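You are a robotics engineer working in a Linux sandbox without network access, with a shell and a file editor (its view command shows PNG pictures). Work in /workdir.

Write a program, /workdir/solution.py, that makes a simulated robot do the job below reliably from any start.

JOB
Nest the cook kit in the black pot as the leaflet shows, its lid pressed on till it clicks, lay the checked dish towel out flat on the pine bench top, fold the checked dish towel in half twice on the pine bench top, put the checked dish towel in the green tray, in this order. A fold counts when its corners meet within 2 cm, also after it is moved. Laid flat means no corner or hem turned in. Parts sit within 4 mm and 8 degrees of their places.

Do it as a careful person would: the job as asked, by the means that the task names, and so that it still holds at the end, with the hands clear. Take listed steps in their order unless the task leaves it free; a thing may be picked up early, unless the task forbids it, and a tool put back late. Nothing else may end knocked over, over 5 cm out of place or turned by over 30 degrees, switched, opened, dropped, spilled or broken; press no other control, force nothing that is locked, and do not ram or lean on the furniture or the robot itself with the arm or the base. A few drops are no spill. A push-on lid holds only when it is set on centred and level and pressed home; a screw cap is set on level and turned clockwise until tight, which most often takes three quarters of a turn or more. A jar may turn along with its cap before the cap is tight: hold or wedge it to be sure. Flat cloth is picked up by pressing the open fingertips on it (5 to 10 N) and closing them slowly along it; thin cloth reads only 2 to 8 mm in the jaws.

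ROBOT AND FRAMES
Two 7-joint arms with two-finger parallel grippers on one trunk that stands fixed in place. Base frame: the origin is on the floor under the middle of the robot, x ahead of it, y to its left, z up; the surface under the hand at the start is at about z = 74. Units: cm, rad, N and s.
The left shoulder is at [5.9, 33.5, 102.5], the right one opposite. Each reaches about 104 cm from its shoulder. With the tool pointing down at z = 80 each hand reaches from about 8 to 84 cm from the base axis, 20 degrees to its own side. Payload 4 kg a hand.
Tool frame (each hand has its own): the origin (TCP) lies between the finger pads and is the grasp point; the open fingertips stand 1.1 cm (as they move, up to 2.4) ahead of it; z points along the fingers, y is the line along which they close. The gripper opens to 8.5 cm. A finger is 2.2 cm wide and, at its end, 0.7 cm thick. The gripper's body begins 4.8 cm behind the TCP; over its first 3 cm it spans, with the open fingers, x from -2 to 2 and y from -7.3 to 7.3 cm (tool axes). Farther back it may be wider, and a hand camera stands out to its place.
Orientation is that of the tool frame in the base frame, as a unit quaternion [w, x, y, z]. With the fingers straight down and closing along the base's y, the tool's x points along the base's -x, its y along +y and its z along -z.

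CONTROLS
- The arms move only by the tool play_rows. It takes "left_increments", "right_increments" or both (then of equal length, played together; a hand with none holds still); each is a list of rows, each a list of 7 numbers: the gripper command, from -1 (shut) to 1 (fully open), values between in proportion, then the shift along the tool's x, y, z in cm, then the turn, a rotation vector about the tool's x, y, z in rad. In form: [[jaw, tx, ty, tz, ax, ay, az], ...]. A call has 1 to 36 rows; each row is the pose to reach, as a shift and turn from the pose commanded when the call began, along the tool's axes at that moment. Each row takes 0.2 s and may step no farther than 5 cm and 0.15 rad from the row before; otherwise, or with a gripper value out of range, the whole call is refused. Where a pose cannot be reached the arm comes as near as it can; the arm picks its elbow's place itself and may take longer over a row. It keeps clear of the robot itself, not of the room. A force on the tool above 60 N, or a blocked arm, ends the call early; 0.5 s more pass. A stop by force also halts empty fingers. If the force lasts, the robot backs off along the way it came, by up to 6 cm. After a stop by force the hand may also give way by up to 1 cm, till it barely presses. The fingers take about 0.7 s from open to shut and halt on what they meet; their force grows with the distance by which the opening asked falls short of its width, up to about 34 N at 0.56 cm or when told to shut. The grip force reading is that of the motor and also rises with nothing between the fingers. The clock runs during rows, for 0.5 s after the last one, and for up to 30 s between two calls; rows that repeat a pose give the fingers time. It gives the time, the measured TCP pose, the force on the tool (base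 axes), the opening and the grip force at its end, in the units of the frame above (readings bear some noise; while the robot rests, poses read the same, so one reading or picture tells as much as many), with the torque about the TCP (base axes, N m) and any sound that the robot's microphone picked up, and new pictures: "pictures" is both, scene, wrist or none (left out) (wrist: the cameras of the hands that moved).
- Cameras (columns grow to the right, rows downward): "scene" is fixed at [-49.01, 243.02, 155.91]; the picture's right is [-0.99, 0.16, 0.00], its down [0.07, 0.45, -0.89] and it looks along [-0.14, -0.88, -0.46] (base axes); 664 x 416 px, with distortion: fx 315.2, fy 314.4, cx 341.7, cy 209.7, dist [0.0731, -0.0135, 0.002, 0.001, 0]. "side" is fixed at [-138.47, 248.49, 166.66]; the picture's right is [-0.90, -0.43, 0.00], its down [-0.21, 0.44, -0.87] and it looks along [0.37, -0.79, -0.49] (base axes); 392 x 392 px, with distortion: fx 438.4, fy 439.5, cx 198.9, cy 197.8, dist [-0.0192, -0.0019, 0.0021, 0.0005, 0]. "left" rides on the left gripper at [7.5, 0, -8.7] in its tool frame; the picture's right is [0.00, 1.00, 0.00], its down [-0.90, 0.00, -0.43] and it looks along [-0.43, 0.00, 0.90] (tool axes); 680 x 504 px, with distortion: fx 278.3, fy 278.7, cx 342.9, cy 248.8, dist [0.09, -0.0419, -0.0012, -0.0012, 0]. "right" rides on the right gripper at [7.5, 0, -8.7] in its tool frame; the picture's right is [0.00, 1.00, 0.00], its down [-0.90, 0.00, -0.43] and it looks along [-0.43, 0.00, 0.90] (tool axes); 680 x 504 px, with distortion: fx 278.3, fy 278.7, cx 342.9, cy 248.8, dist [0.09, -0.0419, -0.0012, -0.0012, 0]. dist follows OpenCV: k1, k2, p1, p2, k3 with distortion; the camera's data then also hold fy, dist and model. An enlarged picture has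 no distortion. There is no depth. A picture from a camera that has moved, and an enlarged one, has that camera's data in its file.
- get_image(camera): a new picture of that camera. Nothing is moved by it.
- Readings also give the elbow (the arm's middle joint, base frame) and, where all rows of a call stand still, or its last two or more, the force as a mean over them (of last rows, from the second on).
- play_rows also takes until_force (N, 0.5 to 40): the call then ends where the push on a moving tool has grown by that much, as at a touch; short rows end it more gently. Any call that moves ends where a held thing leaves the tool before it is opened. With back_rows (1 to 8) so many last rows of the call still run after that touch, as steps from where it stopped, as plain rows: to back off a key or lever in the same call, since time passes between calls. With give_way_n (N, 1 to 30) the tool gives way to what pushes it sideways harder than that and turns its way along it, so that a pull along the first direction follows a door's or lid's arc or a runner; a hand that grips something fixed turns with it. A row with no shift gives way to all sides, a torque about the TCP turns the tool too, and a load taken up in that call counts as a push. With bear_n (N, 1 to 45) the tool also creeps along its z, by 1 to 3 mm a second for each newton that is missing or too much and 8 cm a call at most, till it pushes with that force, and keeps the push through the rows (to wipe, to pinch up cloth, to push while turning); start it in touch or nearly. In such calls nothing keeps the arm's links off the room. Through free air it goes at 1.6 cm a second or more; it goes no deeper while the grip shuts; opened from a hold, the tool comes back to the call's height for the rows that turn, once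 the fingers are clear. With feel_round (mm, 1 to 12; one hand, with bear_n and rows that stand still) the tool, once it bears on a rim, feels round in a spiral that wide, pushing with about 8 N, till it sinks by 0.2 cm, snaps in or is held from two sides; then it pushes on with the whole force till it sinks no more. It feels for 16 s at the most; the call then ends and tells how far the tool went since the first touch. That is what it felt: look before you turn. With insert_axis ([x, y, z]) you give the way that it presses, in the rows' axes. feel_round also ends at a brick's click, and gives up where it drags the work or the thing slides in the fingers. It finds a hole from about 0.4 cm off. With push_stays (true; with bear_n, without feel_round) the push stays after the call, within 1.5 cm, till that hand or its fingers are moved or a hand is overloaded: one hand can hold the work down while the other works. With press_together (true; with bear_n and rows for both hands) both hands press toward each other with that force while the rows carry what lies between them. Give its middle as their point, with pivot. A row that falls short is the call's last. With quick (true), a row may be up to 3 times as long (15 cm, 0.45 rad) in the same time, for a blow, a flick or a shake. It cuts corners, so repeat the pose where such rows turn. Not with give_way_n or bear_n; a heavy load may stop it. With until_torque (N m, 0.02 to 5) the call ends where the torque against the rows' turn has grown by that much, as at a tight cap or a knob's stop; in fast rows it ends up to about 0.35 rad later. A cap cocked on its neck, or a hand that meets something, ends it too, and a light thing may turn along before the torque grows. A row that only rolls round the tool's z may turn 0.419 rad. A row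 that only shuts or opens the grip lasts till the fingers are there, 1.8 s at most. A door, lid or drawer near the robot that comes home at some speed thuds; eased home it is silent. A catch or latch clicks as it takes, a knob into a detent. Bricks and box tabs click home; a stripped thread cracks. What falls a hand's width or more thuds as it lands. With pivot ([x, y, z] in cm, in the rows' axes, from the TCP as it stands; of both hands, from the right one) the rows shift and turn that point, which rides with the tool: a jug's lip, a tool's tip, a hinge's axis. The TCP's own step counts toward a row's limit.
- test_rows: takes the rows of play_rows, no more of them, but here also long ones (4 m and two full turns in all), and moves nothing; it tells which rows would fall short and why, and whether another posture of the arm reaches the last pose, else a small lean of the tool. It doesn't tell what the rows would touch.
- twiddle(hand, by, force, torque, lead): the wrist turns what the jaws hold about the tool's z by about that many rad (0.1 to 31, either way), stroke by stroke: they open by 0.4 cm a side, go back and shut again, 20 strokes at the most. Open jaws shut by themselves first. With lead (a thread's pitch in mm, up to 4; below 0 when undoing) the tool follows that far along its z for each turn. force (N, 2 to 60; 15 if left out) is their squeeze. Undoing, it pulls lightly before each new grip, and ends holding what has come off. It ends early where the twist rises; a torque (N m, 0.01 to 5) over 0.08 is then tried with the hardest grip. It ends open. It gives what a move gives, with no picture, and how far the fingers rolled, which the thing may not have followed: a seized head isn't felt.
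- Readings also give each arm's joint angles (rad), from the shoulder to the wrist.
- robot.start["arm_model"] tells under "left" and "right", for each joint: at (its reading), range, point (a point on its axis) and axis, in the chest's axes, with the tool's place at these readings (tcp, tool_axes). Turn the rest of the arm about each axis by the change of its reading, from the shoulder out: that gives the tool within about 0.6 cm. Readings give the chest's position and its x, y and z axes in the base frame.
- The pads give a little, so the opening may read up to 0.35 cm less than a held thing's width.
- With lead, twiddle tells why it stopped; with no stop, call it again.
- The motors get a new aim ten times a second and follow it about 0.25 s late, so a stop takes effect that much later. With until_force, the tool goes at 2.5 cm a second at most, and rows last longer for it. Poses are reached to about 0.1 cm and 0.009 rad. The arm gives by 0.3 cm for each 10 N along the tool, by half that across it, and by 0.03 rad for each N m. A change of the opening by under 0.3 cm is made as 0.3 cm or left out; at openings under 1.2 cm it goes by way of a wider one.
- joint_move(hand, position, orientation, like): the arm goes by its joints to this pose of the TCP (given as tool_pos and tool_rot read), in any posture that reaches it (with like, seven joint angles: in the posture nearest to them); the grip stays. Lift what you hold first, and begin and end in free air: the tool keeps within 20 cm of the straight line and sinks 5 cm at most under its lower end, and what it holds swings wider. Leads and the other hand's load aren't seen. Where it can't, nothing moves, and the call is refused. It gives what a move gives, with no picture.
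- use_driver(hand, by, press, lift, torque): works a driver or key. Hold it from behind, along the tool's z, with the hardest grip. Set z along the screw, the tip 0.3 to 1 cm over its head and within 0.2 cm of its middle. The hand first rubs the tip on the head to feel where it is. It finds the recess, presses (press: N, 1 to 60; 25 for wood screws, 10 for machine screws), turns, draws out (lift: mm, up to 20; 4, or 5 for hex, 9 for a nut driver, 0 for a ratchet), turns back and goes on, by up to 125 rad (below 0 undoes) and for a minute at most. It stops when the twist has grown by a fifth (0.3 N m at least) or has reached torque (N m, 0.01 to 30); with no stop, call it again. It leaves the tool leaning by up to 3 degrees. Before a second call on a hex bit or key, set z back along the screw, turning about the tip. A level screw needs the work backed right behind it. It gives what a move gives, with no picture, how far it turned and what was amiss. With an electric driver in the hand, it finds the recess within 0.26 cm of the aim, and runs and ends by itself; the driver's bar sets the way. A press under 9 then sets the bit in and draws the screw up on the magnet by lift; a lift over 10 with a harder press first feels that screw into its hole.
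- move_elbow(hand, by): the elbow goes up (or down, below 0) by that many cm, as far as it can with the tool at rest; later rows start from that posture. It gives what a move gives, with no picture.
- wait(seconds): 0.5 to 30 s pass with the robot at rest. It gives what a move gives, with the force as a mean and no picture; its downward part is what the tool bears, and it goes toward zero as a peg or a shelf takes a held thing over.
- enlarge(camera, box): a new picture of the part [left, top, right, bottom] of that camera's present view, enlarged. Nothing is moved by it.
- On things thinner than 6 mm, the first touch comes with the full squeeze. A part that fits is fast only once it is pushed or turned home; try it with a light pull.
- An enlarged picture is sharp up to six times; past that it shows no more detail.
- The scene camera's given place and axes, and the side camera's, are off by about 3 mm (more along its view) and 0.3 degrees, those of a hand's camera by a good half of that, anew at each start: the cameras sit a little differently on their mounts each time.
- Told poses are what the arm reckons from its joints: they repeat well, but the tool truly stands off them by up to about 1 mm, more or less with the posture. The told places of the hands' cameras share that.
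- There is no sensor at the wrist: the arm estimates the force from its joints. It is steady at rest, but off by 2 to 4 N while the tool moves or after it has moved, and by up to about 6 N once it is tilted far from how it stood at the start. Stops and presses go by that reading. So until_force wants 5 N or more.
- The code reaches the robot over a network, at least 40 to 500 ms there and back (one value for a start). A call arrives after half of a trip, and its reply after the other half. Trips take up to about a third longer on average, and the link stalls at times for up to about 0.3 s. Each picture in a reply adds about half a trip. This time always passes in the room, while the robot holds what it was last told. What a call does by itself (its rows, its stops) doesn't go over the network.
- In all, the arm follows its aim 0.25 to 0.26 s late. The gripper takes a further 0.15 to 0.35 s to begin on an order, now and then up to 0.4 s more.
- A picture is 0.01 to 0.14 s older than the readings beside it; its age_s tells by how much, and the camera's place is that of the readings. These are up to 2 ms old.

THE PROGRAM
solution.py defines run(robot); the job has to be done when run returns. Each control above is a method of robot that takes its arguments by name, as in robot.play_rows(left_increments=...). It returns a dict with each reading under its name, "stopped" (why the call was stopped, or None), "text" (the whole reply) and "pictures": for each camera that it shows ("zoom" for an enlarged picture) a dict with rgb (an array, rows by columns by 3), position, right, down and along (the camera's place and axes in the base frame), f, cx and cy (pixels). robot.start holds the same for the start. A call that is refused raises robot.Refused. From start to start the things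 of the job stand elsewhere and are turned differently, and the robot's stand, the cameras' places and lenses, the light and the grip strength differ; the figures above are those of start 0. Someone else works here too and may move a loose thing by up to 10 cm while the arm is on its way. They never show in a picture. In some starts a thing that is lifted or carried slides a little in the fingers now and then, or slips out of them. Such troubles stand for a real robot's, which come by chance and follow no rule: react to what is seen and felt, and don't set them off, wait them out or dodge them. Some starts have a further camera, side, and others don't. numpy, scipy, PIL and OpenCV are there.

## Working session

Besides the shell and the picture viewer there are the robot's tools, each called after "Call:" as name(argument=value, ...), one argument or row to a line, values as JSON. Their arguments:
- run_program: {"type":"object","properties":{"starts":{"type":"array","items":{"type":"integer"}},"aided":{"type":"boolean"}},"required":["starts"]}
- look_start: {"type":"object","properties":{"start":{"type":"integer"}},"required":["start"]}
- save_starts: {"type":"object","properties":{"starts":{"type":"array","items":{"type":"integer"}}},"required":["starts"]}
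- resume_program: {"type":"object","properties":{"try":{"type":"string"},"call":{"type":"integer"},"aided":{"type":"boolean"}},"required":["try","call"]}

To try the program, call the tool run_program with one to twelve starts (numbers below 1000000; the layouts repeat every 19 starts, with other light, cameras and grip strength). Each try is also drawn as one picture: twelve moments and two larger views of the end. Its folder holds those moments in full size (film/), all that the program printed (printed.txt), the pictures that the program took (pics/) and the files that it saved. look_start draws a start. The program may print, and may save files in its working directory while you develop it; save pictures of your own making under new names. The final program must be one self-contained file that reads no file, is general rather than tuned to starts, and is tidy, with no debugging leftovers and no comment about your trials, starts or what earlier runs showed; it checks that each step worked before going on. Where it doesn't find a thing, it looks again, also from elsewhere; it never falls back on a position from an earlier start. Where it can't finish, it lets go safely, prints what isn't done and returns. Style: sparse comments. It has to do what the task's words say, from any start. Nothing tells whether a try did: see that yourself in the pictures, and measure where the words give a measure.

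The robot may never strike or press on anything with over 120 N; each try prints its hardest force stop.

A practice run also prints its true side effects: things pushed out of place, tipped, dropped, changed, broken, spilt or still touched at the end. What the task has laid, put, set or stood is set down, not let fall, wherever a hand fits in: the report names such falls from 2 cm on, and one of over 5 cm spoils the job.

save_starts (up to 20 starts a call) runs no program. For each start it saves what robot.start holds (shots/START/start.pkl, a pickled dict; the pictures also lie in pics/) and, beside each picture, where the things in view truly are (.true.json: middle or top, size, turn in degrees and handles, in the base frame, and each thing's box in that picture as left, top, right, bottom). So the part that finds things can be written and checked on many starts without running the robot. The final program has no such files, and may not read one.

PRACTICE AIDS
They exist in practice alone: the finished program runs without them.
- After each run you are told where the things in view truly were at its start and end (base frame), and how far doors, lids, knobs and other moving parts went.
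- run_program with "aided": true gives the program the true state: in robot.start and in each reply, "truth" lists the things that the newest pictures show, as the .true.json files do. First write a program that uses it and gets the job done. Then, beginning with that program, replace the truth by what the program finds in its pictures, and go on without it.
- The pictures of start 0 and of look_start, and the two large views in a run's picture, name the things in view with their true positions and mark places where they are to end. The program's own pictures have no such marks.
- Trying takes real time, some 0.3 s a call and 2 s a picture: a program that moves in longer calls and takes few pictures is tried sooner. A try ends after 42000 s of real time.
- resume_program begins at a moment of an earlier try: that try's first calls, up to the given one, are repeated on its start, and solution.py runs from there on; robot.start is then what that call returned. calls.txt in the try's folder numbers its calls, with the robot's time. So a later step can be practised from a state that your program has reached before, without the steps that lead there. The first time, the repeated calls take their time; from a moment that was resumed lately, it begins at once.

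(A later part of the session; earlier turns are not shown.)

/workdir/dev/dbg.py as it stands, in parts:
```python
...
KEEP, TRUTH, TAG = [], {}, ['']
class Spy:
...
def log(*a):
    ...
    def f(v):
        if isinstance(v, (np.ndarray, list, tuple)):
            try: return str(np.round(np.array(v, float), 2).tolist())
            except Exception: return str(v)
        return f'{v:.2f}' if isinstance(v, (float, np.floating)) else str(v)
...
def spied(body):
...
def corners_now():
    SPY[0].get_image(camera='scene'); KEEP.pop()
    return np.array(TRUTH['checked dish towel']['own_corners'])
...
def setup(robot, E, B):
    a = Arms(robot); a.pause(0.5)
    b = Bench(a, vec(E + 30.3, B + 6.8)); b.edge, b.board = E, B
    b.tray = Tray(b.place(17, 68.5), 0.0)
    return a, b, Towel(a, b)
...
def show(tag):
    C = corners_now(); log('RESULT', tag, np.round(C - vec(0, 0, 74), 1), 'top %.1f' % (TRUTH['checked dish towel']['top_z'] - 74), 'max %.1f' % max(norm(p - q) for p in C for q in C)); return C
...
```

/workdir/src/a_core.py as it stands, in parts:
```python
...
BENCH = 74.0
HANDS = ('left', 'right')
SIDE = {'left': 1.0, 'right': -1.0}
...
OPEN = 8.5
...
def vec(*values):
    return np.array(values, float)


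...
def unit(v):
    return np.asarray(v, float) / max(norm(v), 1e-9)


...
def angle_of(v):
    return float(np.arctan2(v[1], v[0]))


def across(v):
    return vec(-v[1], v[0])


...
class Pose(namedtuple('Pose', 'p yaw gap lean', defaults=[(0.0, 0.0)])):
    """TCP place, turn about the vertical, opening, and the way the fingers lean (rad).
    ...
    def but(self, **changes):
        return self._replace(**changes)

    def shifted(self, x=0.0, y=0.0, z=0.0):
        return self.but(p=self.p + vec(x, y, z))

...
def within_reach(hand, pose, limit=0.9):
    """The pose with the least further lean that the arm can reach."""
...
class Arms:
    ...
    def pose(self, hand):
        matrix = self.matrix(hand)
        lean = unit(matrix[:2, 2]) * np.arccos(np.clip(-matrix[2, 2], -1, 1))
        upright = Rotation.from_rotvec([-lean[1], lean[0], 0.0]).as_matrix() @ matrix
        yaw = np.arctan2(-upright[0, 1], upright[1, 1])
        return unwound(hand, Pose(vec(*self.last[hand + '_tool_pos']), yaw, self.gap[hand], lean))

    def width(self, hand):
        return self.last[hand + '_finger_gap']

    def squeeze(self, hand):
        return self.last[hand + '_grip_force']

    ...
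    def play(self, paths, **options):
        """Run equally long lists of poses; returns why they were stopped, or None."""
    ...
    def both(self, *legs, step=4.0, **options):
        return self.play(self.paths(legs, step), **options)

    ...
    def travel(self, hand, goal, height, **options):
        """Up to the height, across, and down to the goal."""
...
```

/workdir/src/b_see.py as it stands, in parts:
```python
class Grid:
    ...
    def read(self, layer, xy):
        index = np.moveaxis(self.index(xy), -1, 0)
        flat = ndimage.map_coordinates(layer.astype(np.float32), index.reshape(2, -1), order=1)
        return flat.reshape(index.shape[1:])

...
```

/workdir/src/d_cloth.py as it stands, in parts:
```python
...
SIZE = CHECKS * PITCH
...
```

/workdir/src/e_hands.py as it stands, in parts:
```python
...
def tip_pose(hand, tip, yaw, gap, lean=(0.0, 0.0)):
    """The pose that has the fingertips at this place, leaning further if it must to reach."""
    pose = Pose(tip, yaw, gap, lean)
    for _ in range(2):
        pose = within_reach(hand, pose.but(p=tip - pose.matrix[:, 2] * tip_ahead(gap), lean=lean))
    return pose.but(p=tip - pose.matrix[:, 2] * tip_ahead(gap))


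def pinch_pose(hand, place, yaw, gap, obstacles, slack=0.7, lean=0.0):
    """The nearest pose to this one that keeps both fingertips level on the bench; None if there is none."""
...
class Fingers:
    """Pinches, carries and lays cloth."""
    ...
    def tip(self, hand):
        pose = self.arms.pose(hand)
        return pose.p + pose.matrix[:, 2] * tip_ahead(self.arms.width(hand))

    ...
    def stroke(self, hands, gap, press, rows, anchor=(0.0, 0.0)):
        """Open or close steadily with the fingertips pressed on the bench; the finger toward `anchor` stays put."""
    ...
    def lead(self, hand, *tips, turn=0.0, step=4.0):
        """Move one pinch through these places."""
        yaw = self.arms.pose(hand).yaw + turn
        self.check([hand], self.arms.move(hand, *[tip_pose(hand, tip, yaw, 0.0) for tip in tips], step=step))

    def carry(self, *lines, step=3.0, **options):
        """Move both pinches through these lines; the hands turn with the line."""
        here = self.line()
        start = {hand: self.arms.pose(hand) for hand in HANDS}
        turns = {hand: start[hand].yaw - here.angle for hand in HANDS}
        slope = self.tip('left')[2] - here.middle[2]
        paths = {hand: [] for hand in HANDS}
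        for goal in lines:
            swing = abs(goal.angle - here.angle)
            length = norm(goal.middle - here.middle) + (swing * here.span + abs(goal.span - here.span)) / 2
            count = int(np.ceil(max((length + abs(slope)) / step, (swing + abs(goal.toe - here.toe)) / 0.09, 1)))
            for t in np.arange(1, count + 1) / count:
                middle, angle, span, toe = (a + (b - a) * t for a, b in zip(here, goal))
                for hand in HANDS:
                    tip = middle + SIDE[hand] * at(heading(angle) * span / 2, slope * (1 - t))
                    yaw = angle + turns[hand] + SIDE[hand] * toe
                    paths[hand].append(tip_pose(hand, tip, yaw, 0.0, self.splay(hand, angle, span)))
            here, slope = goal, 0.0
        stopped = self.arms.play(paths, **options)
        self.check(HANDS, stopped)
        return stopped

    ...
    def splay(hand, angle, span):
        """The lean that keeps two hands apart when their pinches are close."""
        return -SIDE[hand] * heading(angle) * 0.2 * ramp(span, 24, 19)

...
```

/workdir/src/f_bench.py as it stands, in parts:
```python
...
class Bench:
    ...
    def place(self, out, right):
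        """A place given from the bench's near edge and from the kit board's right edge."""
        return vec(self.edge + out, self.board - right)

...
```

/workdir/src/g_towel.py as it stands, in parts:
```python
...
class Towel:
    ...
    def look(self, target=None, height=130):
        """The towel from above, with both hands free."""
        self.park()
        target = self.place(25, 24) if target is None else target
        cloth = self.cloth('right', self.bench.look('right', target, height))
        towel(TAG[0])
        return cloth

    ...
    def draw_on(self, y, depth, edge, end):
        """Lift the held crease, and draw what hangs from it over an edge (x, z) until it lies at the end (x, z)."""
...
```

```bash
cd /workdir && cat dev/dbg.py && cat dev/t.py && cat dev/t_c5.py && cat mk.sh && cat dev/res.py dev/raw.py
```

```text
# ================================================================ development hooks
import pickle, traceback, os, time as _time
KEEP, TRUTH, TAG = [], {}, ['']

class Spy:
    def __init__(s, robot):
        s._r = robot; s.Refused = robot.Refused; s.start = robot.start; s.now = dict(robot.start); s._note(robot.start); s.n = 0
    def _note(s, r):
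        for t in r.get('truth') or []: TRUTH[t['name']] = t
        if 'left_tool_pos' in r: s.now = {k: v for k, v in r.items() if k not in ('pictures', 'truth', 'arm_model')}
        if r.get('pictures'):
            pics = {k: dict(p, rgb=cv2.imencode('.png', np.ascontiguousarray(p['rgb']))[1]) for k, p in r['pictures'].items() if k not in ('scene', 'side')}
            KEEP.append({'pictures': pics, 'truth': r.get('truth'), 'last': s.now, 'tag': TAG[0]})
        for x in (r.get('text') or '').split('\n'):
            if 'out of reach' in x or 'heard' in x or ('stopped' in x and 'force on the tool changed' not in x): log('   !!', x[:170])
        return r
    def __getattr__(s, name):
        f = getattr(s._r, name)
        def call(**kw):
            s.n += name != 'test_rows'
            return s._note(f(**kw)) if name != 'test_rows' else f(**kw)
        return call

SPY, LOG = [None], []
def log(*a):
    s = SPY[0]
    def f(v):
        if isinstance(v, (np.ndarray, list, tuple)):
            try: return str(np.round(np.array(v, float), 2).tolist())
            except Exception: return str(v)
        return f'{v:.2f}' if isinstance(v, (float, np.floating)) else str(v)
    LOG.append((f"[{s.n} {s.now.get('time', 0):.0f}s p{len(KEEP) - 1}] " if s else '') + ' '.join(f(v) for v in a))

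def spied(body):
    def run(robot):
        SPY[0] = Spy.__new__(Spy); SPY[0].n = 0; SPY[0].now = {}; SPY[0].__init__(robot)
        try:
            body(SPY[0])
        except Exception:
            log(traceback.format_exc()); print(traceback.format_exc().strip().split('\n')[-1][-200:])
        finally:
            pickle.dump(KEEP, open('keep.pkl', 'wb')); open('log.txt', 'w').write('\n'.join(LOG) + '\n')
    return run

TRUE_NAME = {'pot': 'black billy pot', 'windscreen ring': 'windscreen ring', 'brass dish': 'brass dish', 'can stove': 'purple can stove', 'flame cover': 'orange flame cover', 'fuel measure': 'white fuel measure', 'lid': 'billy lid'}
def T(part): return np.array(TRUTH.get(TRUE_NAME[part.name], {}).get('centre', [np.nan] * 3)[:2])
def TZ(part): return TRUTH.get(TRUE_NAME[part.name], {}).get('centre', [np.nan] * 3)[2] - part.height / 2
def towel(tag=''):
    t = TRUTH['checked dish towel']; C = np.array(t['own_corners'])
    log(tag, 'towel', ' '.join('%.0f,%.0f,%.1f' % (c[0], c[1], c[2] - 74) for c in C), t['lies_open'], 'top %.1f' % (t['top_z'] - 74), 'sides', ' '.join('%.1f' % norm(C[i] - C[i - 1]) for i in range(4))); return C
def corners_now():
    SPY[0].get_image(camera='scene'); KEEP.pop()
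    return np.array(TRUTH['checked dish towel']['own_corners'])
def folds(tag):
    C = corners_now() if tag in ('laid', 'hang') else np.array(TRUTH['checked dish towel']['own_corners'])
    if np.ptp(C[:, :2], axis=0).max() > 20:
        C = C[np.argsort(-C[:, 1])]; P = [c[np.argsort(-c[:, 2])] for c in (C[:2], C[2:])]
        log('RESULT', tag, 'bottom-top L', np.round(P[0][1] - P[0][0], 1), 'R', np.round(P[1][1] - P[1][0], 1))
    elif tag == 'hang':
        log('RESULT', tag, np.round(C - C.mean(0), 1))
    else:
        log('  by index', np.round(C - vec(*C.mean(0)[:2], 74), 1))
        C = C[np.argsort(-C[:, 2])]
        log('RESULT', tag, 'max %.1f' % max(norm((a - b)[:2]) for a in C for b in C), np.round(C[1:] - C[0], 1))
def laid(*a):
    C = corners_now(); t = TRUTH['checked dish towel']
    log('RESULT lay', *a, t['lies_open'], 'top %.1f' % (t['top_z'] - 74), ' '.join('%.1f' % norm(C[i] - C[i - 1]) for i in range(4)))
def aimed(poses):
    if TAG[0] == 'fold1':
        C = np.array(TRUTH['checked dish towel']['own_corners'])[:, :2]
        M = [(C[i] + C[i - 1]) / 2 for i in range(4) if norm(C[i] - C[i - 1]) > 39]
        if len(M) == 2:
            tips = {h: (p.p + p.matrix[:, 2] * tip_ahead(p.gap))[:2] for h, p in poses.items()}
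            n = across(unit(M[0] - M[1])); n *= np.sign(n @ across(tips['left'] - tips['right']))
            log('RESULT aim back', [(t - M[0]) @ n for t in tips.values()])
import random as _random
VARIANT = {}
def pick(name, options):
    v = _random.SystemRandom().choice(options); log('RESULT pick', name, v) if name != 'style' else 0; return v
FIX = {}
_pick = pick
def pick(name, options): return _pick(name, [FIX[name]] if name in FIX else options)
def setup(robot, E, B):
    a = Arms(robot); a.pause(0.5)
    b = Bench(a, vec(E + 30.3, B + 6.8)); b.edge, b.board = E, B
    b.tray = Tray(b.place(17, 68.5), 0.0)
    return a, b, Towel(a, b)
def closeups(arms):
    if FIX.get('close'):
        for h in HANDS: arms.look(h, (270, 280, 410, 384))
def show(tag):
    C = corners_now(); log('RESULT', tag, np.round(C - vec(0, 0, 74), 1), 'top %.1f' % (TRUTH['checked dish towel']['top_z'] - 74), 'max %.1f' % max(norm(p - q) for p in C for q in C)); return C
SCENE = []
def side(tag, p, half=20):
    if not SCENE: SCENE.append(View(SPY[0].get_image(camera='scene')['pictures']['scene'])); KEEP.pop()
    u, v = SCENE[0].project(np.array([p], float))[0]; old, TAG[0] = TAG[0], tag
    SPY[0].enlarge(camera='scene', box=[int(u - half), int(v - half * 0.7), int(u + half), int(v + half * 0.7)]); TAG[0] = old
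def one_fold(a, f, place, ridge, gap, press, depth, y, E, hand='right'):
    pose = pinch_pose(hand, place, ridge, gap, [], 0.0, 0.0)
    a.travel(hand, within_reach(hand, pose.shifted(z=8)), 90)
    f.pinch({hand: pose}, press, (0, 0)); show('pinched')
    tip = f.tip(hand); high = BENCH + depth + 3
    f.lead(hand, at(tip, high), step=2.0); a.pause(0.5); show('hang')
    f.lead(hand, vec(E + 20, y, high), turn=wrap(np.pi / 2 - a.pose(hand).yaw, 0, np.pi)); side('hang', (E + 20, y, 86), 26)
    f.lead(hand, vec(E - 3, y, high), step=2.5); a.pause(0.8); end = E + depth + 6
    f.lead(hand, vec(E - 3, y, high - 8), vec(end - 7, y, BENCH + 4), vec(end - 1, y, BENCH + 1.5), vec(end, y, BENCH + 0.8), step=1.5); show('laid')
    a.jaws([hand], [2.0] * 2); a.move(hand, a.pose(hand).shifted(x=2.6), step=0.7); f.withdraw([hand])
def press_slide(a, f, hand, place, yaw, gap, shift, press=3):
    pose = pinch_pose(hand, place, yaw, gap, [], 0.0, 0.0)
    a.travel(hand, within_reach(hand, pose.shifted(z=4)), 88)
    a.move(hand, pose.shifted(z=0.5), step=0.5, until_force=10)
    a.play({hand: [a.pose(hand).but(gap=gap)] * 5}, bear_n=press)
    a.move(hand, a.pose(hand).shifted(*shift), step=0.6, bear_n=press)
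    f.withdraw([hand])
def restore(a, f, spots=(10.5,)):
    for along in spots:
        C = corners_now()[:, :2]; L, R = (C[1] + C[2]) / 2, (C[0] + C[3]) / 2
        places = {'left': L + vec(along, -2.5), 'right': R + vec(along, 2.5)}
        poses = {h: pinch_pose(h, p, SIDE[h] * np.pi / 2, 8.4, [], 0.0, -0.15) for h, p in places.items()}
        a.both({h: within_reach(h, a.pose(h).but(p=p.p + vec(0, 6 * SIDE[h], 9))) for h, p in poses.items()})
        a.both(*[{h: within_reach(h, p.shifted(y=y * SIDE[h], z=r)) for h, p in poses.items()} for y, r in ((6, 9), (0, 9), (0, 2))])
        a.both({h: p.shifted(z=0.3) for h, p in poses.items()}, step=0.7, until_force=10)
        a.play({h: [a.pose(h).but(gap=8.4)] * 5 for h in HANDS}, bear_n=3)
        goal = {'left': vec(29.3, -22 + 18.2), 'right': vec(29.3, -22 - 18.2)}
        a.both({h: a.pose(h).shifted(*(goal[h] - c)) for h, c in zip(HANDS, (L, R))}, step=1.0, bear_n=3)
        f.withdraw(HANDS)
        if np.ptp(corners_now()[:, 1]) > 35: break

def body(robot):
    a = Arms(robot)
    a.square_up('left', camera_pose('left', (56, 24), 126, np.pi)); a.square_up('right', camera_pose('right', (56, -36), 126, np.pi))
    view = a.look('left'); pot = find_parts(view, [POT])['pot']
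    b = Bench(a, pot); b.pine['left'] = pine_colour(view); TAG[0] = 'bench'
    b.survey(); Towel(a, b).run()

run = spied(body)

def trial(a, f, gap, offset, press):
    C0 = corners_now()[:, :2]; v = unit(C0[2] + C0[1] - C0[3] - C0[0]); u = -across(v); mid = C0.mean(0) + offset * v
    ridge = angle_of(u); show('start')
    poses = {'left': pinch_pose('left', mid + 2.0 * u, ridge, gap, [], 0.0, 0), 'right': pinch_pose('right', mid + 18.6 * u, ridge + np.pi, gap, [], 0.0, 0)}
    a.both(*[{h: within_reach(h, p.shifted(y=y * SIDE[h], z=r)) for h, p in poses.items()} for y, r in ((20, 9), (0, 9), (0, 3))])
    a.both({h: p.shifted(z=0.2) for h, p in poses.items()}, step=0.5, until_force=12)
    a.play({h: [a.pose(h).but(gap=gap)] * 7 for h in HANDS}, bear_n=press)
    for g in (gap - 1.2, gap * 0.6, 3.0, 2.0, 0.0):
        f.stroke(HANDS, g, press, 2); TAG[0] = '%.1f %.1f w%.1f' % (gap, offset, a.width('left')); a.look('left', (250, 235, 435, 375))
        C = corners_now(); log(g, [a.width(h) for h in HANDS], [a.squeeze(h) for h in HANDS], C[:, 1] - C0[:, 1], TRUTH['checked dish towel']['top_z'] - 74, [f.tip(h)[2] - 74 for h in HANDS])
    a.both({h: a.pose(h).shifted(z=10) for h in HANDS}, step=1.5); TAG[0] = 'up w%.1f' % a.width('left'); a.look('left', (250, 235, 435, 375))
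    C = corners_now()[:, :2] - f.tip('left')[:2]; U, V = C @ u, C @ v
    log('RESULT', (gap, offset, press), [a.width(h) for h in HANDS], 'outer mis %.1f skew %.1f' % (V[2] + V[3], U[2] - U[3]), 'inner mis %.1f skew %.1f' % (V[1] + V[0], U[1] - U[0]), 'in-out %.1f' % ((V[1] - V[0]) - (V[2] - V[3])))
    a.both({h: a.pose(h).shifted(z=-9.8) for h in HANDS}, step=1.5)
    a.jaws(HANDS, [2, 4, 6.0]); f.withdraw(HANDS); restore(a, f, (10.5, 6, 15))

def body(robot):
    a, b, t = setup(robot, 21.75, 2.0); t.layers = 2; f = t.fingers
    a.travel('right', Pose(vec(50, -42, 95), np.pi, OPEN), 95); a.travel('left', Pose(vec(35, 0, 95), 0.5, OPEN), 95)
    for config in [(6.5, 0, 7), (8.4, 0, 7), (5.2, 0, 7), (6.5, 0, 3)]:
        trial(a, f, *config)
run = spied(body)
cd /workdir; cat src/*.py dev/dbg.py ${1:-dev/t.py} > solution.py; python3 -c "import ast;ast.parse(open('solution.py').read())"
import sys,glob,re
for d in sorted(glob.glob(f'/workdir/runs/{sys.argv[1]}_*')):
    L=open(d+'/log.txt').read().split('\n'); out=[]; tag=''
    for l in L:
        m=re.match(r'\[(\d+) (\d+)s p(\d+)\] +(.*)',l)
        if m and re.search(sys.argv[2],m[4]): out.append(('p'+m[3]+' ' if 'p' in sys.argv[3:] else '')+('c'+m[1]+' ' if 'c' in sys.argv[3:] else '')+m[4].replace('RESULT ','').replace(', ',',').replace('bottom-top ',''))
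    print(d.split('start')[1],'|'.join(out))
"""raw.py RUN cols width [indices]"""
exec(open('/workdir/dev/tops.py').read().split("if __name__")[0])
R = sorted(os.listdir('/workdir/runs'))[-1] if sys.argv[1] == '-' else sys.argv[1]
K = load(R); I = eval('[' + sys.argv[4] + ']') if len(sys.argv) > 4 else range(len(K)); w = int(sys.argv[3]); ims = []
for i in I:
    if K[i]['pictures'] and K[i]['tag']:
        im = bgr(pic(K[i])); ims.append(label(cv2.resize(im, (w, im.shape[0] * w // im.shape[1]), interpolation=cv2.INTER_AREA), f'{i} {K[i]["tag"]}'))
sheet(ims, int(sys.argv[2]))
```

```bash
cd /workdir && cat src/d_cloth.py src/f_bench.py src/b_see.py
```

```text
# ---------------------------------------------------------------- seeing the towel

PITCH = 3.96
CHECKS = np.array([9, 11])
SIZE = CHECKS * PITCH
WHITE, PALE, DARK = 0.3, 0.75, 1.04

# A corner: its tip, the directions of its short and its long hem, and how unlike a flat corner it looks.
Corner = namedtuple('Corner', 'tip hems flaw')


def weave(along, over):
    """The towel's blueness at a place measured from a crossing, along and across the dark stripe."""
    pale, dark = (ramp(abs(wrap(distance, 0.0, PITCH)), 0.8, 0.35) for distance in (along, over))
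    return WHITE + np.maximum(pale * (PALE - WHITE), dark * (DARK - WHITE))


def widened(grid, mask, radius):
    return ndimage.distance_transform_edt(~mask) * grid.cell <= radius


class Cloth:
    """What a picture shows of the towel, taken as lying on the bench."""

    def __init__(self, view, pine, low, high, gap=OPEN, z=BENCH + 0.3):
        self.grid = grid = Grid(low, high, 0.2)
        points = grid.points(z)
        colours, seen = view.sample(points)
        self.seen = seen & view.past_fingers(points, gap)
        tint = tints(colours, pine)
        self.blue = np.clip(tint[..., BLUE] - tint[..., RED], 0, DARK) * ramp(tint[..., BLUE], -0.1, 0.05) * self.seen
        self.stripes = ndimage.binary_opening((self.blue > 0.55) & (tint[..., BLUE] > 0.3), iterations=1)
        labels, count = ndimage.label(~widened(grid, ~widened(grid, self.stripes, 2.4), 2.4))
        sizes = np.bincount(labels[self.stripes], minlength=count + 2)[1:]
        self.mask = ndimage.binary_fill_holes(labels == sizes.argmax() + 1)
        self.area = self.mask.sum() * grid.cell ** 2
        self.points = grid.xy[self.mask]

    def best_matches(self, scores, floor, spacing):
        """Places, layer numbers and values of the local best of a stack of score maps."""
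        best, which = scores.max(0), scores.argmax(0)
        peaks = (best == ndimage.maximum_filter(best, int(spacing / self.grid.cell))) & (best > floor)
        return zip(self.grid.xy[peaks], which[peaks], best[peaks])

    def crossings(self):
        """Places where two stripes cross flat, and the dark stripe's direction at each."""
        offsets, weight = self.grid.disc(1.7)
        mean = correlate(self.blue, weight)
        spread = np.sqrt(np.maximum(correlate(self.blue ** 2, weight) - mean ** 2, 0.02))
        angles, scores = np.arange(30) * np.pi / 30, []
        for angle in angles:
            pattern = weave(offsets @ heading(angle), offsets @ across(heading(angle)))
            pattern -= (pattern * weight).sum()
            scores.append(correlate(self.blue, pattern * weight / np.sqrt((pattern ** 2 * weight).sum())) / spread)
        found = list(self.best_matches(np.array(scores) * self.mask, 0.78, 4.6))
        return np.reshape([xy for xy, _, _ in found], (-1, 2)), [heading(angles[k]) for _, k, _ in found]

    def lattice(self):
        """The largest unbroken patch of crossings, as an array of places by column and row (nan: none)."""
        places, ways = self.crossings()
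        free, best = set(range(len(places))), {(0, 0): vec(np.nan, np.nan)}
        while free:
            first = free.pop()
            patch, queue = {(0, 0): places[first]}, [((0, 0), ways[first])]
            for cell, way in queue:
                for step in ((1, 0), (-1, 0), (0, 1), (0, -1)):
                    onward = step[0] * way + step[1] * across(way)
                    offsets = places - patch[cell]
                    misses = np.hypot((offsets @ onward - PITCH + 0.3) / 1.1, offsets @ across(onward) / 1.2)
                    k, there = misses.argmin(), (cell[0] + step[0], cell[1] + step[1])
                    if misses[k] < 1 and k in free and there not in patch and abs(ways[k] @ way) > 0.85:
                        free.remove(k)
                        patch[there] = places[k]
                        queue.append((there, ways[k] * np.sign(ways[k] @ way)))
            best = max(best, patch, key=len)
        cells = np.array(list(best)) - np.min(list(best), axis=0)
        lattice = np.full((*(cells.max(0) + 1), 2), np.nan)
        lattice[tuple(cells.T)] = list(best.values())
        return lattice

    def corners(self):
        """The corners that lie fairly flat with bare bench beside them, best first."""
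        offsets, _ = self.grid.disc(5.6)
        shapes, flaws = [], []
        for angle in np.arange(48) * np.pi / 24:
            ways = heading(angle), across(heading(angle))
            a, b = offsets @ ways[0], offsets @ ways[1]
            inside = ramp(np.minimum(a, b) + PITCH / 2, -0.2, 0.2)
            weight = np.maximum(abs(a + 0.1), abs(b + 0.1)) < 2.9
            beside = (abs(np.minimum(a, b) + 3.4) < 0.6) & (np.maximum(a, b) < 3.5)
            weight = weight / weight.sum()
            energy = correlate(self.blue ** 2, weight)
            clutter = correlate(self.stripes | ~self.seen, beside / beside.sum())
            for hems, pattern in ((ways, weave(a, b) * inside), (ways[::-1], weave(b, a) * inside)):
                error = energy - 2 * correlate(self.blue, weight * pattern) + (weight * pattern ** 2).sum()
                flaws.append(np.sqrt(np.maximum(error, 0)) + clutter)
                shapes.append(hems)
        found = [Corner(xy - PITCH / 2 * (shapes[k][0] + shapes[k][1]), shapes[k], -float(score))
                 for xy, k, score in self.best_matches(-np.array(flaws) - ~self.mask, -0.25, 8.0)]
        return sorted(found, key=lambda corner: corner.flaw)

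    def short_stubs(self, lattice):
        """How many stripes end short of where the hem should be."""
        count = 0
        for rows in (lattice, lattice[::-1], lattice.swapaxes(0, 1), lattice.swapaxes(0, 1)[::-1]):
            outer = np.where(np.isnan(rows[0]), 2 * rows[1] - rows[2], rows[0])
            inner = np.where(np.isnan(rows[1]), (outer + rows[2]) / 2, rows[1])
            for end, before in zip(outer[1:-1], inner[1:-1]):
                way = unit(end - before)
                spots = end + 1.4 * way + np.outer([-0.4, 0.0, 0.4], across(way))
                count += not (np.isfinite(spots).all() and self.grid.read(self.blue, spots).max() > 0.5)
        return count

    def shift_from(self, earlier, place):
        """How far the cloth round this place has moved since an earlier picture, or None if it is unlike."""
        offsets = np.moveaxis(np.mgrid[-30:31, -30:31], 0, -1) * 0.2
        shared = self.grid.read(self.seen, place + offsets) > 0.99
        now = self.grid.read(blur(self.blue, 1.5), place + offsets)[shared]
        before = blur(earlier.blue, 1.0)
        best = np.zeros(2)
        for step in (0.25, 0.04):
            shifts = best + np.moveaxis(np.mgrid[-5:6, -5:6], 0, -1).reshape(-1, 2) * step
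            scores = [np.nan_to_num(np.corrcoef(now, earlier.grid.read(before, place + offsets[shared] - shift))[0, 1])
                      for shift in shifts]
            best = shifts[np.argmax(scores)]
        log('  shift', best, max(scores))
        return best if max(scores) > 0.6 else None

    def outline(self):
        """The smallest rectangle round the cloth: its middle, the way of its shorter sides, and its sides."""
        middle, sides, degrees = cv2.minAreaRect(self.points.astype(np.float32))
        angle = np.radians(degrees) + np.pi / 2 * (sides[1] < sides[0])
        return vec(*middle), heading(wrap(angle, 0.0, np.pi)), np.sort(sides)


def sheet_fit(lattice, cell):
    """The place of a lattice cell and the steps along columns and rows there, from the crossings round it."""
    cells = np.argwhere(np.isfinite(lattice[..., 0]))
    weight = np.exp(-np.linalg.norm(cells - cell, axis=1) / 0.8)[:, None]
    terms = np.column_stack([np.ones(len(cells)), cells - cell])
    return np.linalg.lstsq(terms * weight, lattice[tuple(cells.T)] * weight, rcond=None)[0]


def sheet_corners(lattice, found):
    """The corners of a whole lattice: as found where they lie flat, else where they belong."""
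    corners = []
    for signs in ((1, 1), (1, -1), (-1, 1), (-1, -1)):
        place, *steps = sheet_fit(lattice, np.where(np.array(signs) > 0, 0, CHECKS - 1))
        hems = tuple(sign * unit(step) for sign, step in zip(signs, steps))
        missing = np.isnan(lattice[::signs[0], ::signs[1], 0][:2, :2])
        spare = Corner(place - PITCH / 2 * (hems[0] + hems[1]), hems, 0.25 + 0.06 * missing.sum())
        near = [corner for corner in found if norm(corner.tip - spare.tip) < 2 and not missing[0, 0]]
        corners.append(near[0] if near else spare)
    return corners


# ---------------------------------------------------------------- the bench and the tray

TRAY_SIDE, TRAY_RIM, TRAY_FLOOR = 29.0, BENCH + 3.0, BENCH + 0.4
LANE = 54.0

Tray = namedtuple('Tray', 'centre turn')


def find_tray(view, pine):
    """The middle and turn of what the picture shows of the green tray, and whether that is all of it."""
    grid = Grid((5, -105), (95, 10), 0.2)
    colours, seen = view.sample(grid.points(TRAY_RIM))
    tint = tints(colours, pine)
    green = seen & (tint[..., BLUE] < -0.08) & (tint[..., RED] < -0.22)
    labels, _ = ndimage.label(ndimage.binary_opening(green, iterations=2))
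    cells = grid.xy[labels == np.bincount(labels[labels > 0], minlength=2)[1:].argmax() + 1]
    if len(cells) * grid.cell ** 2 < 100:
        return None, False
    centre, sides, degrees = cv2.minAreaRect(cells.astype(np.float32))
    log('  tray', centre, sides, wrap(degrees, 0, 90), 'true', TRUTH.get('camp tray', {}).get('top'), TRUTH.get('camp tray', {}).get('yaw'))
    tray = Tray(vec(*centre), wrap(np.radians(degrees), 0.0, np.pi / 2))
    return tray, max(abs(side - TRAY_SIDE) for side in sides) < 1.6


def brightening(view, pine, grid, axis):
    """The change of lightness across each line of the grid, as a median along the line."""
    colours, seen = view.sample(grid.points(BENCH))
    light = np.where(seen, tints(colours, pine)[..., LIGHT], np.nan)
    change = np.roll(light, -3, axis) - np.roll(light, 3, axis)
    profile = np.median(np.nan_to_num(change), axis=1 - axis)
    profile[:3] = profile[-3:] = 0
    return ndimage.uniform_filter1d(profile, 3)


class Bench:
    """Knows the free part of the bench top, and slides the tray out of it and back."""

    def __init__(self, arms, pot):
        self.arms, self.pot = arms, pot
        self.pine = {}
        self.tray = self.home = None

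    def place(self, out, right):
        """A place given from the bench's near edge and from the kit board's right edge."""
        return vec(self.edge + out, self.board - right)

    def look(self, hand, target, height, yaw=np.pi):
        self.arms.travel(hand, aimed_pose(hand, target, height, yaw), 92)
        view = self.arms.look(hand)
        self.pine.setdefault(hand, pine_colour(view))
        return view

    def survey(self):
        """Find the bench's near edge and the board's right edge."""
        for target in (vec(40, -16), vec(34, -6), vec(46, -24)):
            view = self.look('right', self.pot * vec(0, 1) + target, 126)
            grid = Grid((12, self.pot[1] - 40), (42, self.pot[1] - 4), 0.25)
            rise = brightening(view, self.pine['right'], grid, 0)
            self.edge = grid.xy[np.flatnonzero(rise > 0.2).max(initial=3) - 3, 0, 0]
            grid = Grid((self.edge + 6, self.pot[1] - 26), (self.edge + 30, self.pot[1] + 10), 0.25)
            fall = -brightening(view, self.pine['right'], grid, 1)
            self.board = grid.xy[0, np.argmax(fall > 0.6 * fall.max()) + 3, 1]
            log('bench', self.edge, self.board, rise.max(), fall.max(), 'pot says', self.pot - vec(30.3, 6.8))
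            if rise.max() > 0.2 and fall.max() > 0.13:
                return
        raise Failed('the free part of the bench is not found')

    def locate_tray(self, guess):
        for offset in ((0, 0), (0, 0), (0, 0), (0, -12), (0, 0), (6, 12), (0, 0)):
            aim = guess + offset
            tray, whole = find_tray(self.look('right', aim, 126), self.pine['right'])
            if whole and norm(tray.centre - aim) < 7:
                return tray
            guess = tray.centre if tray else guess
        raise Failed('the tray is not found')

    @staticmethod
    def rim_grip(tray, gap):
        """The right hand's pose astride the middle of the tray's left rim."""
        rim = tray.centre + across(heading(tray.turn)) * (TRAY_SIDE / 2 - 0.2)
        return Pose(at(rim, TRAY_RIM - 1.6 + tip_ahead(0.0)), tray.turn + np.pi, gap)

    def slide_tray(self, goal):
        """Take the tray by its rim and slide it to the goal."""
        arms = self.arms
        for _ in range(6):
            self.tray = tray = self.locate_tray(self.tray.centre)
            if norm(tray.centre - goal.centre) < 1.5 and abs(tray.turn - goal.turn) < 0.08:
                return
            grip = self.rim_grip(tray, 3.0)
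            arms.travel('right', within_reach('right', grip.shifted(z=3)), 88)
            if not arms.move('right', within_reach('right', grip), step=0.5, until_force=7):
                arms.jaws(['right'], [0.0] * 2)
                log('  rim', arms.width('right'), arms.squeeze('right'))
                if 0.12 < arms.width('right') < 1.0:
                    self.home = self.home or tray
                    stages = [Tray(tray.centre + (goal.centre - tray.centre) * vec(min(2 * t, 1), t),
                                   tray.turn + (goal.turn - tray.turn) * t) for t in (0.5, 1.0)]
                    arms.move('right', *[within_reach('right', self.rim_grip(stage, 0.0)) for stage in stages], step=1.5)
                    self.tray = goal
                arms.jaws(['right'], [1.6] * 2)
            arms.move('right', within_reach('right', arms.pose('right').shifted(z=8)))
        raise Failed('the tray does not slide')

    def bring_tray(self, right):
        """Set the tray square at the bench's edge, its left rim this far from the board."""
        self.tray = self.tray or Tray(self.place(20, 55), 0.0)
        self.slide_tray(Tray(self.place(TRAY_SIDE / 2 + 2.5, right + TRAY_SIDE / 2), 0.0))

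    def return_tray(self):
        if self.home:
            self.slide_tray(self.home)


class Grid:
    """A square-celled map of a level patch; rows run along x, columns along y."""

    def __init__(self, low, high, cell):
        self.low, self.cell = np.asarray(low, float), cell
        self.shape = tuple(np.ceil((np.asarray(high) - self.low) / cell).astype(int))
        self.xy = self.place(np.moveaxis(np.indices(self.shape), 0, -1))

    def place(self, index):
        return self.low + np.asarray(index) * self.cell

    def index(self, xy):
        return (np.asarray(xy)[..., :2] - self.low) / self.cell

    def points(self, z):
        return np.dstack([self.xy, np.full(self.shape, z)])

    def read(self, layer, xy):
        index = np.moveaxis(self.index(xy), -1, 0)
        flat = ndimage.map_coordinates(layer.astype(np.float32), index.reshape(2, -1), order=1)
        return flat.reshape(index.shape[1:])

    def peak(self, layer):
        return self.place(np.unravel_index(layer.argmax(), self.shape)), float(layer.max())

    def distance(self, xy):
        return np.linalg.norm(self.xy - xy, axis=-1)

    def disc(self, outer, inner=-1.0):
        """Offsets of a kernel's cells, and weights that average over a ring."""
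        reach = int(np.ceil(outer / self.cell)) + 1
        offsets = np.moveaxis(np.mgrid[-reach:reach + 1, -reach:reach + 1], 0, -1) * self.cell
        radius = np.linalg.norm(offsets, axis=-1)
        weight = np.clip(np.minimum(outer - radius, radius - inner) / self.cell + 0.5, 0, 1)
        return offsets, (weight / weight.sum()).astype(np.float32)

    def ring_mean(self, layer, outer, inner=-1.0):
        return correlate(layer, self.disc(outer, inner)[1])


def correlate(layer, kernel):
    return cv2.filter2D(layer.astype(np.float32), -1, kernel.astype(np.float32), borderType=cv2.BORDER_CONSTANT)


def blur(layer, sigma):
    return cv2.GaussianBlur(layer.astype(np.float32), (0, 0), sigma)


def ramp(value, low, high):
    return np.clip((value - low) / (high - low), 0, 1)


def log_colour(colours):
    return np.log(colours + 14.0)


LIGHT, RED, BLUE = range(3)


def tints(colours, reference):
    """Lightness, redness and blueness against a reference colour."""
    change = log_colour(colours) - reference
    return np.stack([change.mean(-1), change[..., 0] - change[..., 1], change[..., 2] - change[..., 1]], -1)


def pine_colour(view):
    """The colour of the bench top in this picture: the brighter, warmer part of what lies level with it."""
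    points = Grid((25, -80), (80, 55), 1.0).points(BENCH)
    colours, seen = view.sample(points)
    colours = log_colour(colours[seen & view.past_fingers(points)])
    warmth = colours[:, 0] - colours[:, 2]
    colours = colours[warmth >= np.percentile(warmth, 30)]
    lightness = colours.mean(1)
    return np.median(colours[lightness >= np.median(lightness)], axis=0)


def edge_field(colours, seen, soft=0.035):
    """Edge direction as a doubled angle, of length near 1 on a clear edge."""
    smooth = blur(log_colour(colours), 0.8)
    dx, dy = np.gradient(smooth, axis=(0, 1))
    xx, yy, xy = (blur((a * b).mean(-1), 0.8) for a, b in ((dx, dx), (dy, dy), (dx, dy)))
    scale = seen / (xx + yy + soft ** 2)
    return (xx - yy) * scale, 2 * xy * scale


def circle_evidence(grid, colours, seen, radius):
    """For each cell, how much of a circle round it lies on edges that run along it."""
    cosine, sine = edge_field(colours, seen)
    offsets, weight = grid.disc(radius + 0.1, radius - 0.1)
    angle = 2 * np.arctan2(offsets[..., 1], offsets[..., 0])
    return correlate(cosine, weight * np.cos(angle)) + correlate(sine, weight * np.sin(angle))


Circle = namedtuple('Circle', 'centre radius support')


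def fit_circle(view, centre, z, radius, reach=0.5, spread=0.0, bright=False):
    """The level circle that best fits the edges (or bright lines) near a guess; support is 0 to 1."""
    spokes = heading(np.linspace(0, 2 * np.pi, 120, endpoint=False)).T
    cell = 0.02
    for span in (reach, 0.12):
        margin = 1.5 * span + spread + 0.4
        radii = np.arange(radius - margin, radius + margin, cell)
        ring = centre + spokes[:, None] * radii[None, :, None]
        colours, seen = view.sample(np.dstack([ring, np.full(ring.shape[:2], z)]))
        smooth = ndimage.gaussian_filter(log_colour(colours), (0.7, 0.05 / cell, 0), mode=('wrap', 'nearest', 'nearest'))
        if bright:
            light = smooth.mean(-1)
            strength = np.maximum(light - ndimage.grey_opening(light, (1, int(0.4 / cell))), 0) * 6 * seen
        else:
            strength = np.sqrt((np.gradient(smooth, cell, axis=1) ** 2).mean(-1)) * seen
        strength /= strength + 1.2
        steps = np.linspace(-span, span, 25)
        shifts = np.stack(np.meshgrid(steps, steps), -1).reshape(-1, 2)
        best = Circle(centre, radius, -1.0)
        for size in radius + np.arange(-spread, spread + 1e-6, 0.01):
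            where = (size + shifts @ spokes.T - radii[0]) / cell
            rays = np.broadcast_to(np.arange(len(spokes)), where.shape)
            scores = ndimage.map_coordinates(strength, [rays, where], order=1).mean(1)
            if scores.max() > best.support:
                best = Circle(centre + shifts[scores.argmax()], size, float(scores.max()))
        centre = best.centre
    return best
```

```bash
cd /workdir && python3 - <<'E'
import re
s=open('src/e_hands.py').read()
s=s.replace("paths[hand].append(tip_pose(hand, tip, yaw, 0.0, self.splay(hand, angle, span)))","paths[hand].append(tip_pose(hand, tip, yaw, self.arms.gap[hand], self.splay(hand, angle, span)))")
s=s.replace("tip_pose(hand, tip, yaw, 0.0) for tip in tips], step=step))","tip_pose(hand, tip, yaw, self.arms.gap[hand]) for tip in tips], step=step))")
open('src/e_hands.py','w').write(s)
E
cat > dev/t_c6.py <<'E'

Fingers.check = lambda self, hands, stopped: None
def soft_pinch(a, f, poses, press, end):
    gap = poses['left'].gap
    a.both(*[{h: within_reach(h, p.shifted(y=y * SIDE[h], z=r)) for h, p in poses.items()} for y, r in ((14, 9), (0, 9), (0, 3))])
    a.both({h: p.shifted(z=0.2) for h, p in poses.items()}, step=0.5, until_force=12)
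    a.play({h: [a.pose(h).but(gap=gap)] * 7 for h in HANDS}, bear_n=press)
    f.stroke(HANDS, end, press, 10)

def trial(a, f, t, gap, press, ends):
    C0 = corners_now()[:, :2]; v = unit(C0[2] + C0[1] - C0[3] - C0[0]); u = -across(v); mid = C0.mean(0)
    ridge = angle_of(u); show('start')
    poses = {'left': pinch_pose('left', mid + 2.0 * u, ridge, gap, [], 0.0, 0), 'right': pinch_pose('right', mid + 18.6 * u, ridge + np.pi, gap, [], 0.0, 0)}
    soft_pinch(a, f, poses, press, ends[0])
    for end in ends:
        if end != ends[0]: f.stroke(HANDS, end, 3, 2)
        C = corners_now(); log('RESULT closed', end, [a.width(h) for h in HANDS], [a.squeeze(h) for h in HANDS], C[:, 1] - C0[:, 1], TRUTH['checked dish towel']['top_z'] - 74)
        a.both({h: a.pose(h).shifted(z=1.5) for h in HANDS}, step=0.5)
        C = corners_now(); log('RESULT  up1.5', [a.width(h) for h in HANDS], [a.squeeze(h) for h in HANDS], C[:, 1] - C0[:, 1], TRUTH['checked dish towel']['top_z'] - 74)
        TAG[0] = 'up w%.1f' % a.width('left'); a.look('left', (250, 235, 435, 375)); a.look('right', (250, 235, 435, 375))
        if TRUTH['checked dish towel']['top_z'] - 74 > 3.0 + 0.8: break
        a.both({h: a.pose(h).shifted(z=-1.3) for h in HANDS}, step=0.5)
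    a.both({h: a.pose(h).shifted(z=9) for h in HANDS}, step=1.0); TAG[0] = 'up10 w%.1f' % a.width('left'); a.look('left', (250, 235, 435, 375)); a.look('right', (250, 235, 435, 375))
    C = corners_now()[:, :2] - f.tip('left')[:2]; U, V = C @ u, C @ v
    log('RESULT', (gap, end, press), [a.width(h) for h in HANDS], 'top', TRUTH['checked dish towel']['top_z'] - 74, 'outer mis %.1f skew %.1f' % (V[2] + V[3], U[2] - U[3]), 'inner mis %.1f skew %.1f' % (V[1] + V[0], U[1] - U[0]), 'in-out %.1f' % ((V[1] - V[0]) - (V[2] - V[3])))
    if TRUTH['checked dish towel']['top_z'] - 74 > 9:
        t.draw_on(-12.5, SIZE[0] / 2, (21.75, BENCH), (21.75 + SIZE[0] / 2 + 6, BENCH))
        TAG[0] = 'folded'; t.look(t.place(18, 18), 105); show('folded')

def body(robot):
    a, b, t = setup(robot, 21.75, 2.0); t.layers = 2; f = t.fingers
    a.travel('right', Pose(vec(50, -42, 95), np.pi, OPEN), 95); a.travel('left', Pose(vec(35, 0, 95), 0.5, OPEN), 95)
    trial(a, f, t, 6.5, 7, [2.0, 1.6, 1.25, 0.9])
run = spied(body)
E
sh mk.sh dev/t_c6.py
```

```text
(no output)
```

Call:
resume_program(
  try="038_start101",
  call=109,
  aided=true,
)

```text
start 101: the program ran to its end; ended at 312 s after 18 calls; force stops 0; side effects: camp tray was pushed out of place; picture: runs/058_start101/film.png
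truly, at the start (base frame, cm): windscreen ring middle [52.2, 21.5, 77.7], turned -166.0 degrees; brass dish middle [29.2, 27.1, 75.9], turned 143.0 degrees; purple can stove middle [41.5, 24.5, 77.2], turned -90.0 degrees; orange flame cover middle [41.3, 7.5, 76.7], turned -90.0 degrees; white fuel measure middle [40.5, 16.2, 75.7], turned -90.0 degrees; billy lid middle [31.3, 10.0, 76.3], turned -90.0 degrees; checked dish towel middle [52.2, -15.7, 76.6], its own corners [[53.8, -29.5, 74.1], [48.5, -17.6, 74.1], [58.5, -6.3, 74.1], [48.2, -20.0, 77.8]], 16% lying open; pine bench top top [61.5, -20.5, 74.0], turned 90.0 degrees; camp tray top [43.7, -54.5, 74.4], turned -82.0 degrees; black billy pot middle [52.3, 8.8, 78.8], turned -90.0 degrees; cook kit board middle [42.5, 16.0, 75.0], turned -90.0 degrees
truly, at the end (base frame, cm): windscreen ring middle [52.2, 21.5, 77.7], turned -166.0 degrees; brass dish middle [29.2, 27.1, 75.9], turned 143.0 degrees; purple can stove middle [41.5, 24.5, 77.2], turned -90.0 degrees; orange flame cover middle [41.3, 7.5, 76.7], turned -90.0 degrees; white fuel measure middle [40.5, 16.2, 75.7], turned -90.0 degrees; billy lid middle [31.3, 10.0, 76.3], turned -90.0 degrees; checked dish towel middle [39.5, -22.1, 74.5], its own corners [[29.8, -38.1, 74.1], [29.3, -6.8, 74.1], [29.0, -6.6, 74.7], [29.8, -37.0, 74.3]], 44% lying open; pine bench top top [61.5, -20.5, 74.0], turned 90.0 degrees; camp tray top [39.0, -66.6, 74.4], turned -90.0 degrees; black billy pot middle [52.3, 8.8, 78.8], turned -90.0 degrees; cook kit board middle [42.5, 16.0, 75.0], turned -90.0 degrees; cook kit leaflet middle [88.7, -26.7, 87.3], turned -91.0 degrees; green camp t-shirt middle [71.1, -56.0, 77.5], its own corners (two of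 the hem, then the upper outer ends) [[79.2, -56.4, 74.2], [71.6, -58.3, 74.1], [69.5, -46.1, 74.1], [77.2, -63.3, 74.3]], the middle of its top edge [62.0, -50.7, 74.2], 17% lying open; wind gauge base middle [58.0, -20.5, 45.6], turned -90.0 degrees
```

```bash
cd /workdir && cat runs/058*/log.txt | cut -c1-220; python3 dev/raw.py - 4 370
```

```text
[5 292s p0] RESULT start [[29.3, -40.0, 0.1], [29.4, -4.4, 0.1], [29.3, -3.8, 0.7], [29.3, -39.0, 0.3]] top 0.9 max 36.2
[10 305s p0] RESULT closed 2.00 [1.96, 1.96] [2.2, 1.0] [2.0, -2.4, -2.5, 2.0] 3.00
[11 307s p0]    !! stopped in row 3 (left hand): the held thing left the tool; the commanded pose is now the measured one
[12 307s p0] RESULT  up1.5 [1.88, 1.92] [0.1, 0.2] [2.0, -2.3, -2.4, 2.0] 4.00
[18 311s p4] RESULT [6.5, 2.0, 7.0] [1.88, 1.92] top 3.20 outer mis 0.0 skew -0.8 inner mis -1.3 skew -0.5 in-out 0.9
```

View /workdir/v/o.png

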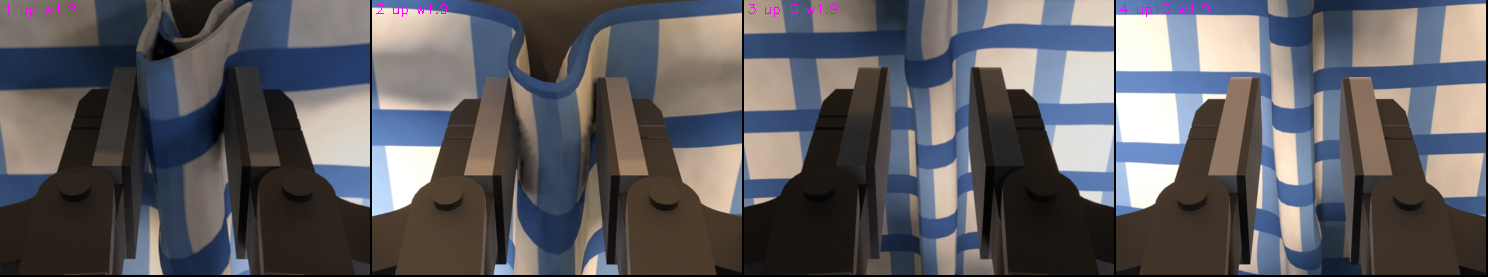

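```bash
cd /workdir && python3 - <<'E'
s=open('dev/t_c6.py').read()
s=s.replace("shifted(z=1.5) for h in HANDS}, step=0.5)","shifted(z=3.5) for h in HANDS}, step=0.5)").replace("> 3.0 + 0.8: break","> 5.5: break").replace("shifted(z=-1.3) for h in HANDS}, step=0.5)","but(p=low[h]) for h in HANDS}, step=0.5)")
s=s.replace("        C = corners_now(); log('RESULT closed'","        low = {h: a.pose(h).p + vec(0, 0, 0.2) for h in HANDS}\n        C = corners_now(); log('RESULT closed'")
s=s.replace("[2.0, 1.6, 1.25, 0.9]","[1.3, 0.9, 0.0]").replace("shifted(z=9) for h in HANDS}, step=1.0)","shifted(z=7) for h in HANDS}, step=1.0)")
open('dev/t_c6.py','w').write(s)
E
sh mk.sh dev/t_c6.py
```

```text
(no output)
```

Call:
resume_program(
  try="038_start101",
  call=109,
  aided=true,
)

```text
start 101: the program ran to its end; ended at 352 s after 35 calls; force stops 0; side effects: camp tray was pushed out of place; picture: runs/059_start101/film.png
truly, at the start (base frame, cm): windscreen ring middle [52.2, 21.5, 77.7], turned -166.0 degrees; brass dish middle [29.2, 27.1, 75.9], turned 143.0 degrees; purple can stove middle [41.5, 24.5, 77.2], turned -90.0 degrees; orange flame cover middle [41.3, 7.5, 76.7], turned -90.0 degrees; white fuel measure middle [40.5, 16.2, 75.7], turned -90.0 degrees; billy lid middle [31.3, 10.0, 76.3], turned -90.0 degrees; checked dish towel middle [52.2, -15.7, 76.6], its own corners [[53.8, -29.5, 74.1], [48.5, -17.6, 74.1], [58.5, -6.3, 74.1], [48.2, -20.0, 77.8]], 16% lying open; pine bench top top [61.5, -20.5, 74.0], turned 90.0 degrees; camp tray top [43.7, -54.5, 74.4], turned -82.0 degrees; black billy pot middle [52.3, 8.8, 78.8], turned -90.0 degrees; cook kit board middle [42.5, 16.0, 75.0], turned -90.0 degrees
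truly, at the end (base frame, cm): windscreen ring middle [52.2, 21.5, 77.7], turned -166.0 degrees; brass dish middle [29.2, 27.1, 75.9], turned 143.0 degrees; purple can stove middle [41.5, 24.5, 77.2], turned -90.0 degrees; orange flame cover middle [41.3, 7.5, 76.7], turned -90.0 degrees; white fuel measure middle [40.5, 16.2, 75.7], turned -90.0 degrees; billy lid middle [31.3, 10.0, 76.3], turned -90.0 degrees; checked dish towel middle [32.5, -22.1, 76.1], its own corners [[34.4, -28.7, 74.1], [41.7, -28.9, 74.4], [43.7, -27.3, 75.0], [34.0, -26.9, 74.2]], 18% lying open; pine bench top top [61.5, -20.5, 74.0], turned 90.0 degrees; camp tray top [39.0, -66.6, 74.4], turned -90.0 degrees; cook kit board middle [42.5, 16.0, 75.0], turned -90.0 degrees; black billy pot middle [52.3, 8.8, 78.8], turned -90.0 degrees
```

```bash
cd /workdir && cat runs/059*/log.txt | cut -c1-220; python3 dev/raw.py - 4 370
```

```text
[5 292s p0] RESULT start [[29.3, -40.0, 0.1], [29.4, -4.4, 0.1], [29.3, -3.8, 0.7], [29.3, -39.0, 0.3]] top 0.9 max 36.2
[10 304s p0] RESULT closed 1.30 [1.36, 1.44] [3.0, 3.9] [2.1, -2.6, -2.8, 2.2] 3.10
[12 307s p0] RESULT  up1.5 [1.24, 1.4] [0.0, 2.6] [2.4, -3.0, -3.2, 2.5] 6.00
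[15 310s p2]    !! stopped in row 6 (left hand): the held thing left the tool; the commanded pose is now the measured one
[18 310s p4] RESULT [6.5, 1.3, 7.0] [1.24, 1.4] top 10.90 outer mis -0.3 skew -0.8 inner mis -1.8 skew -0.7 in-out 0.5
[22 327s p4]    !! stopped in row 5 (right hand): the held thing left the tool; the commanded pose is now the measured one
[24 329s p4] RESULT hang [[-4.1, -0.8, -0.3], [3.2, -1.0, -0.0], [5.2, 0.6, 0.6], [-4.5, 1.0, -0.2]]
[27 336s p4]   by index [[-4.1, -0.8, 0.1], [3.2, -1.0, 0.4], [5.2, 0.6, 1.0], [-4.5, 1.0, 0.2]]
[27 336s p4] RESULT laid max 9.7 [[-2.0, -1.6, -0.6], [-9.7, 0.4, -0.8], [-9.3, -1.4, -0.9]]
[34 351s p5] folded towel 34,-29,0.1 42,-29,0.4 44,-27,1.0 34,-27,0.2 0.18 top 6.7 sides 1.8 7.3 2.6 9.7
[35 351s p5] RESULT folded [[34.4, -28.7, 0.1], [41.7, -28.9, 0.4], [43.7, -27.3, 1.0], [34.0, -26.9, 0.2]] top 6.7 max 9.7
```

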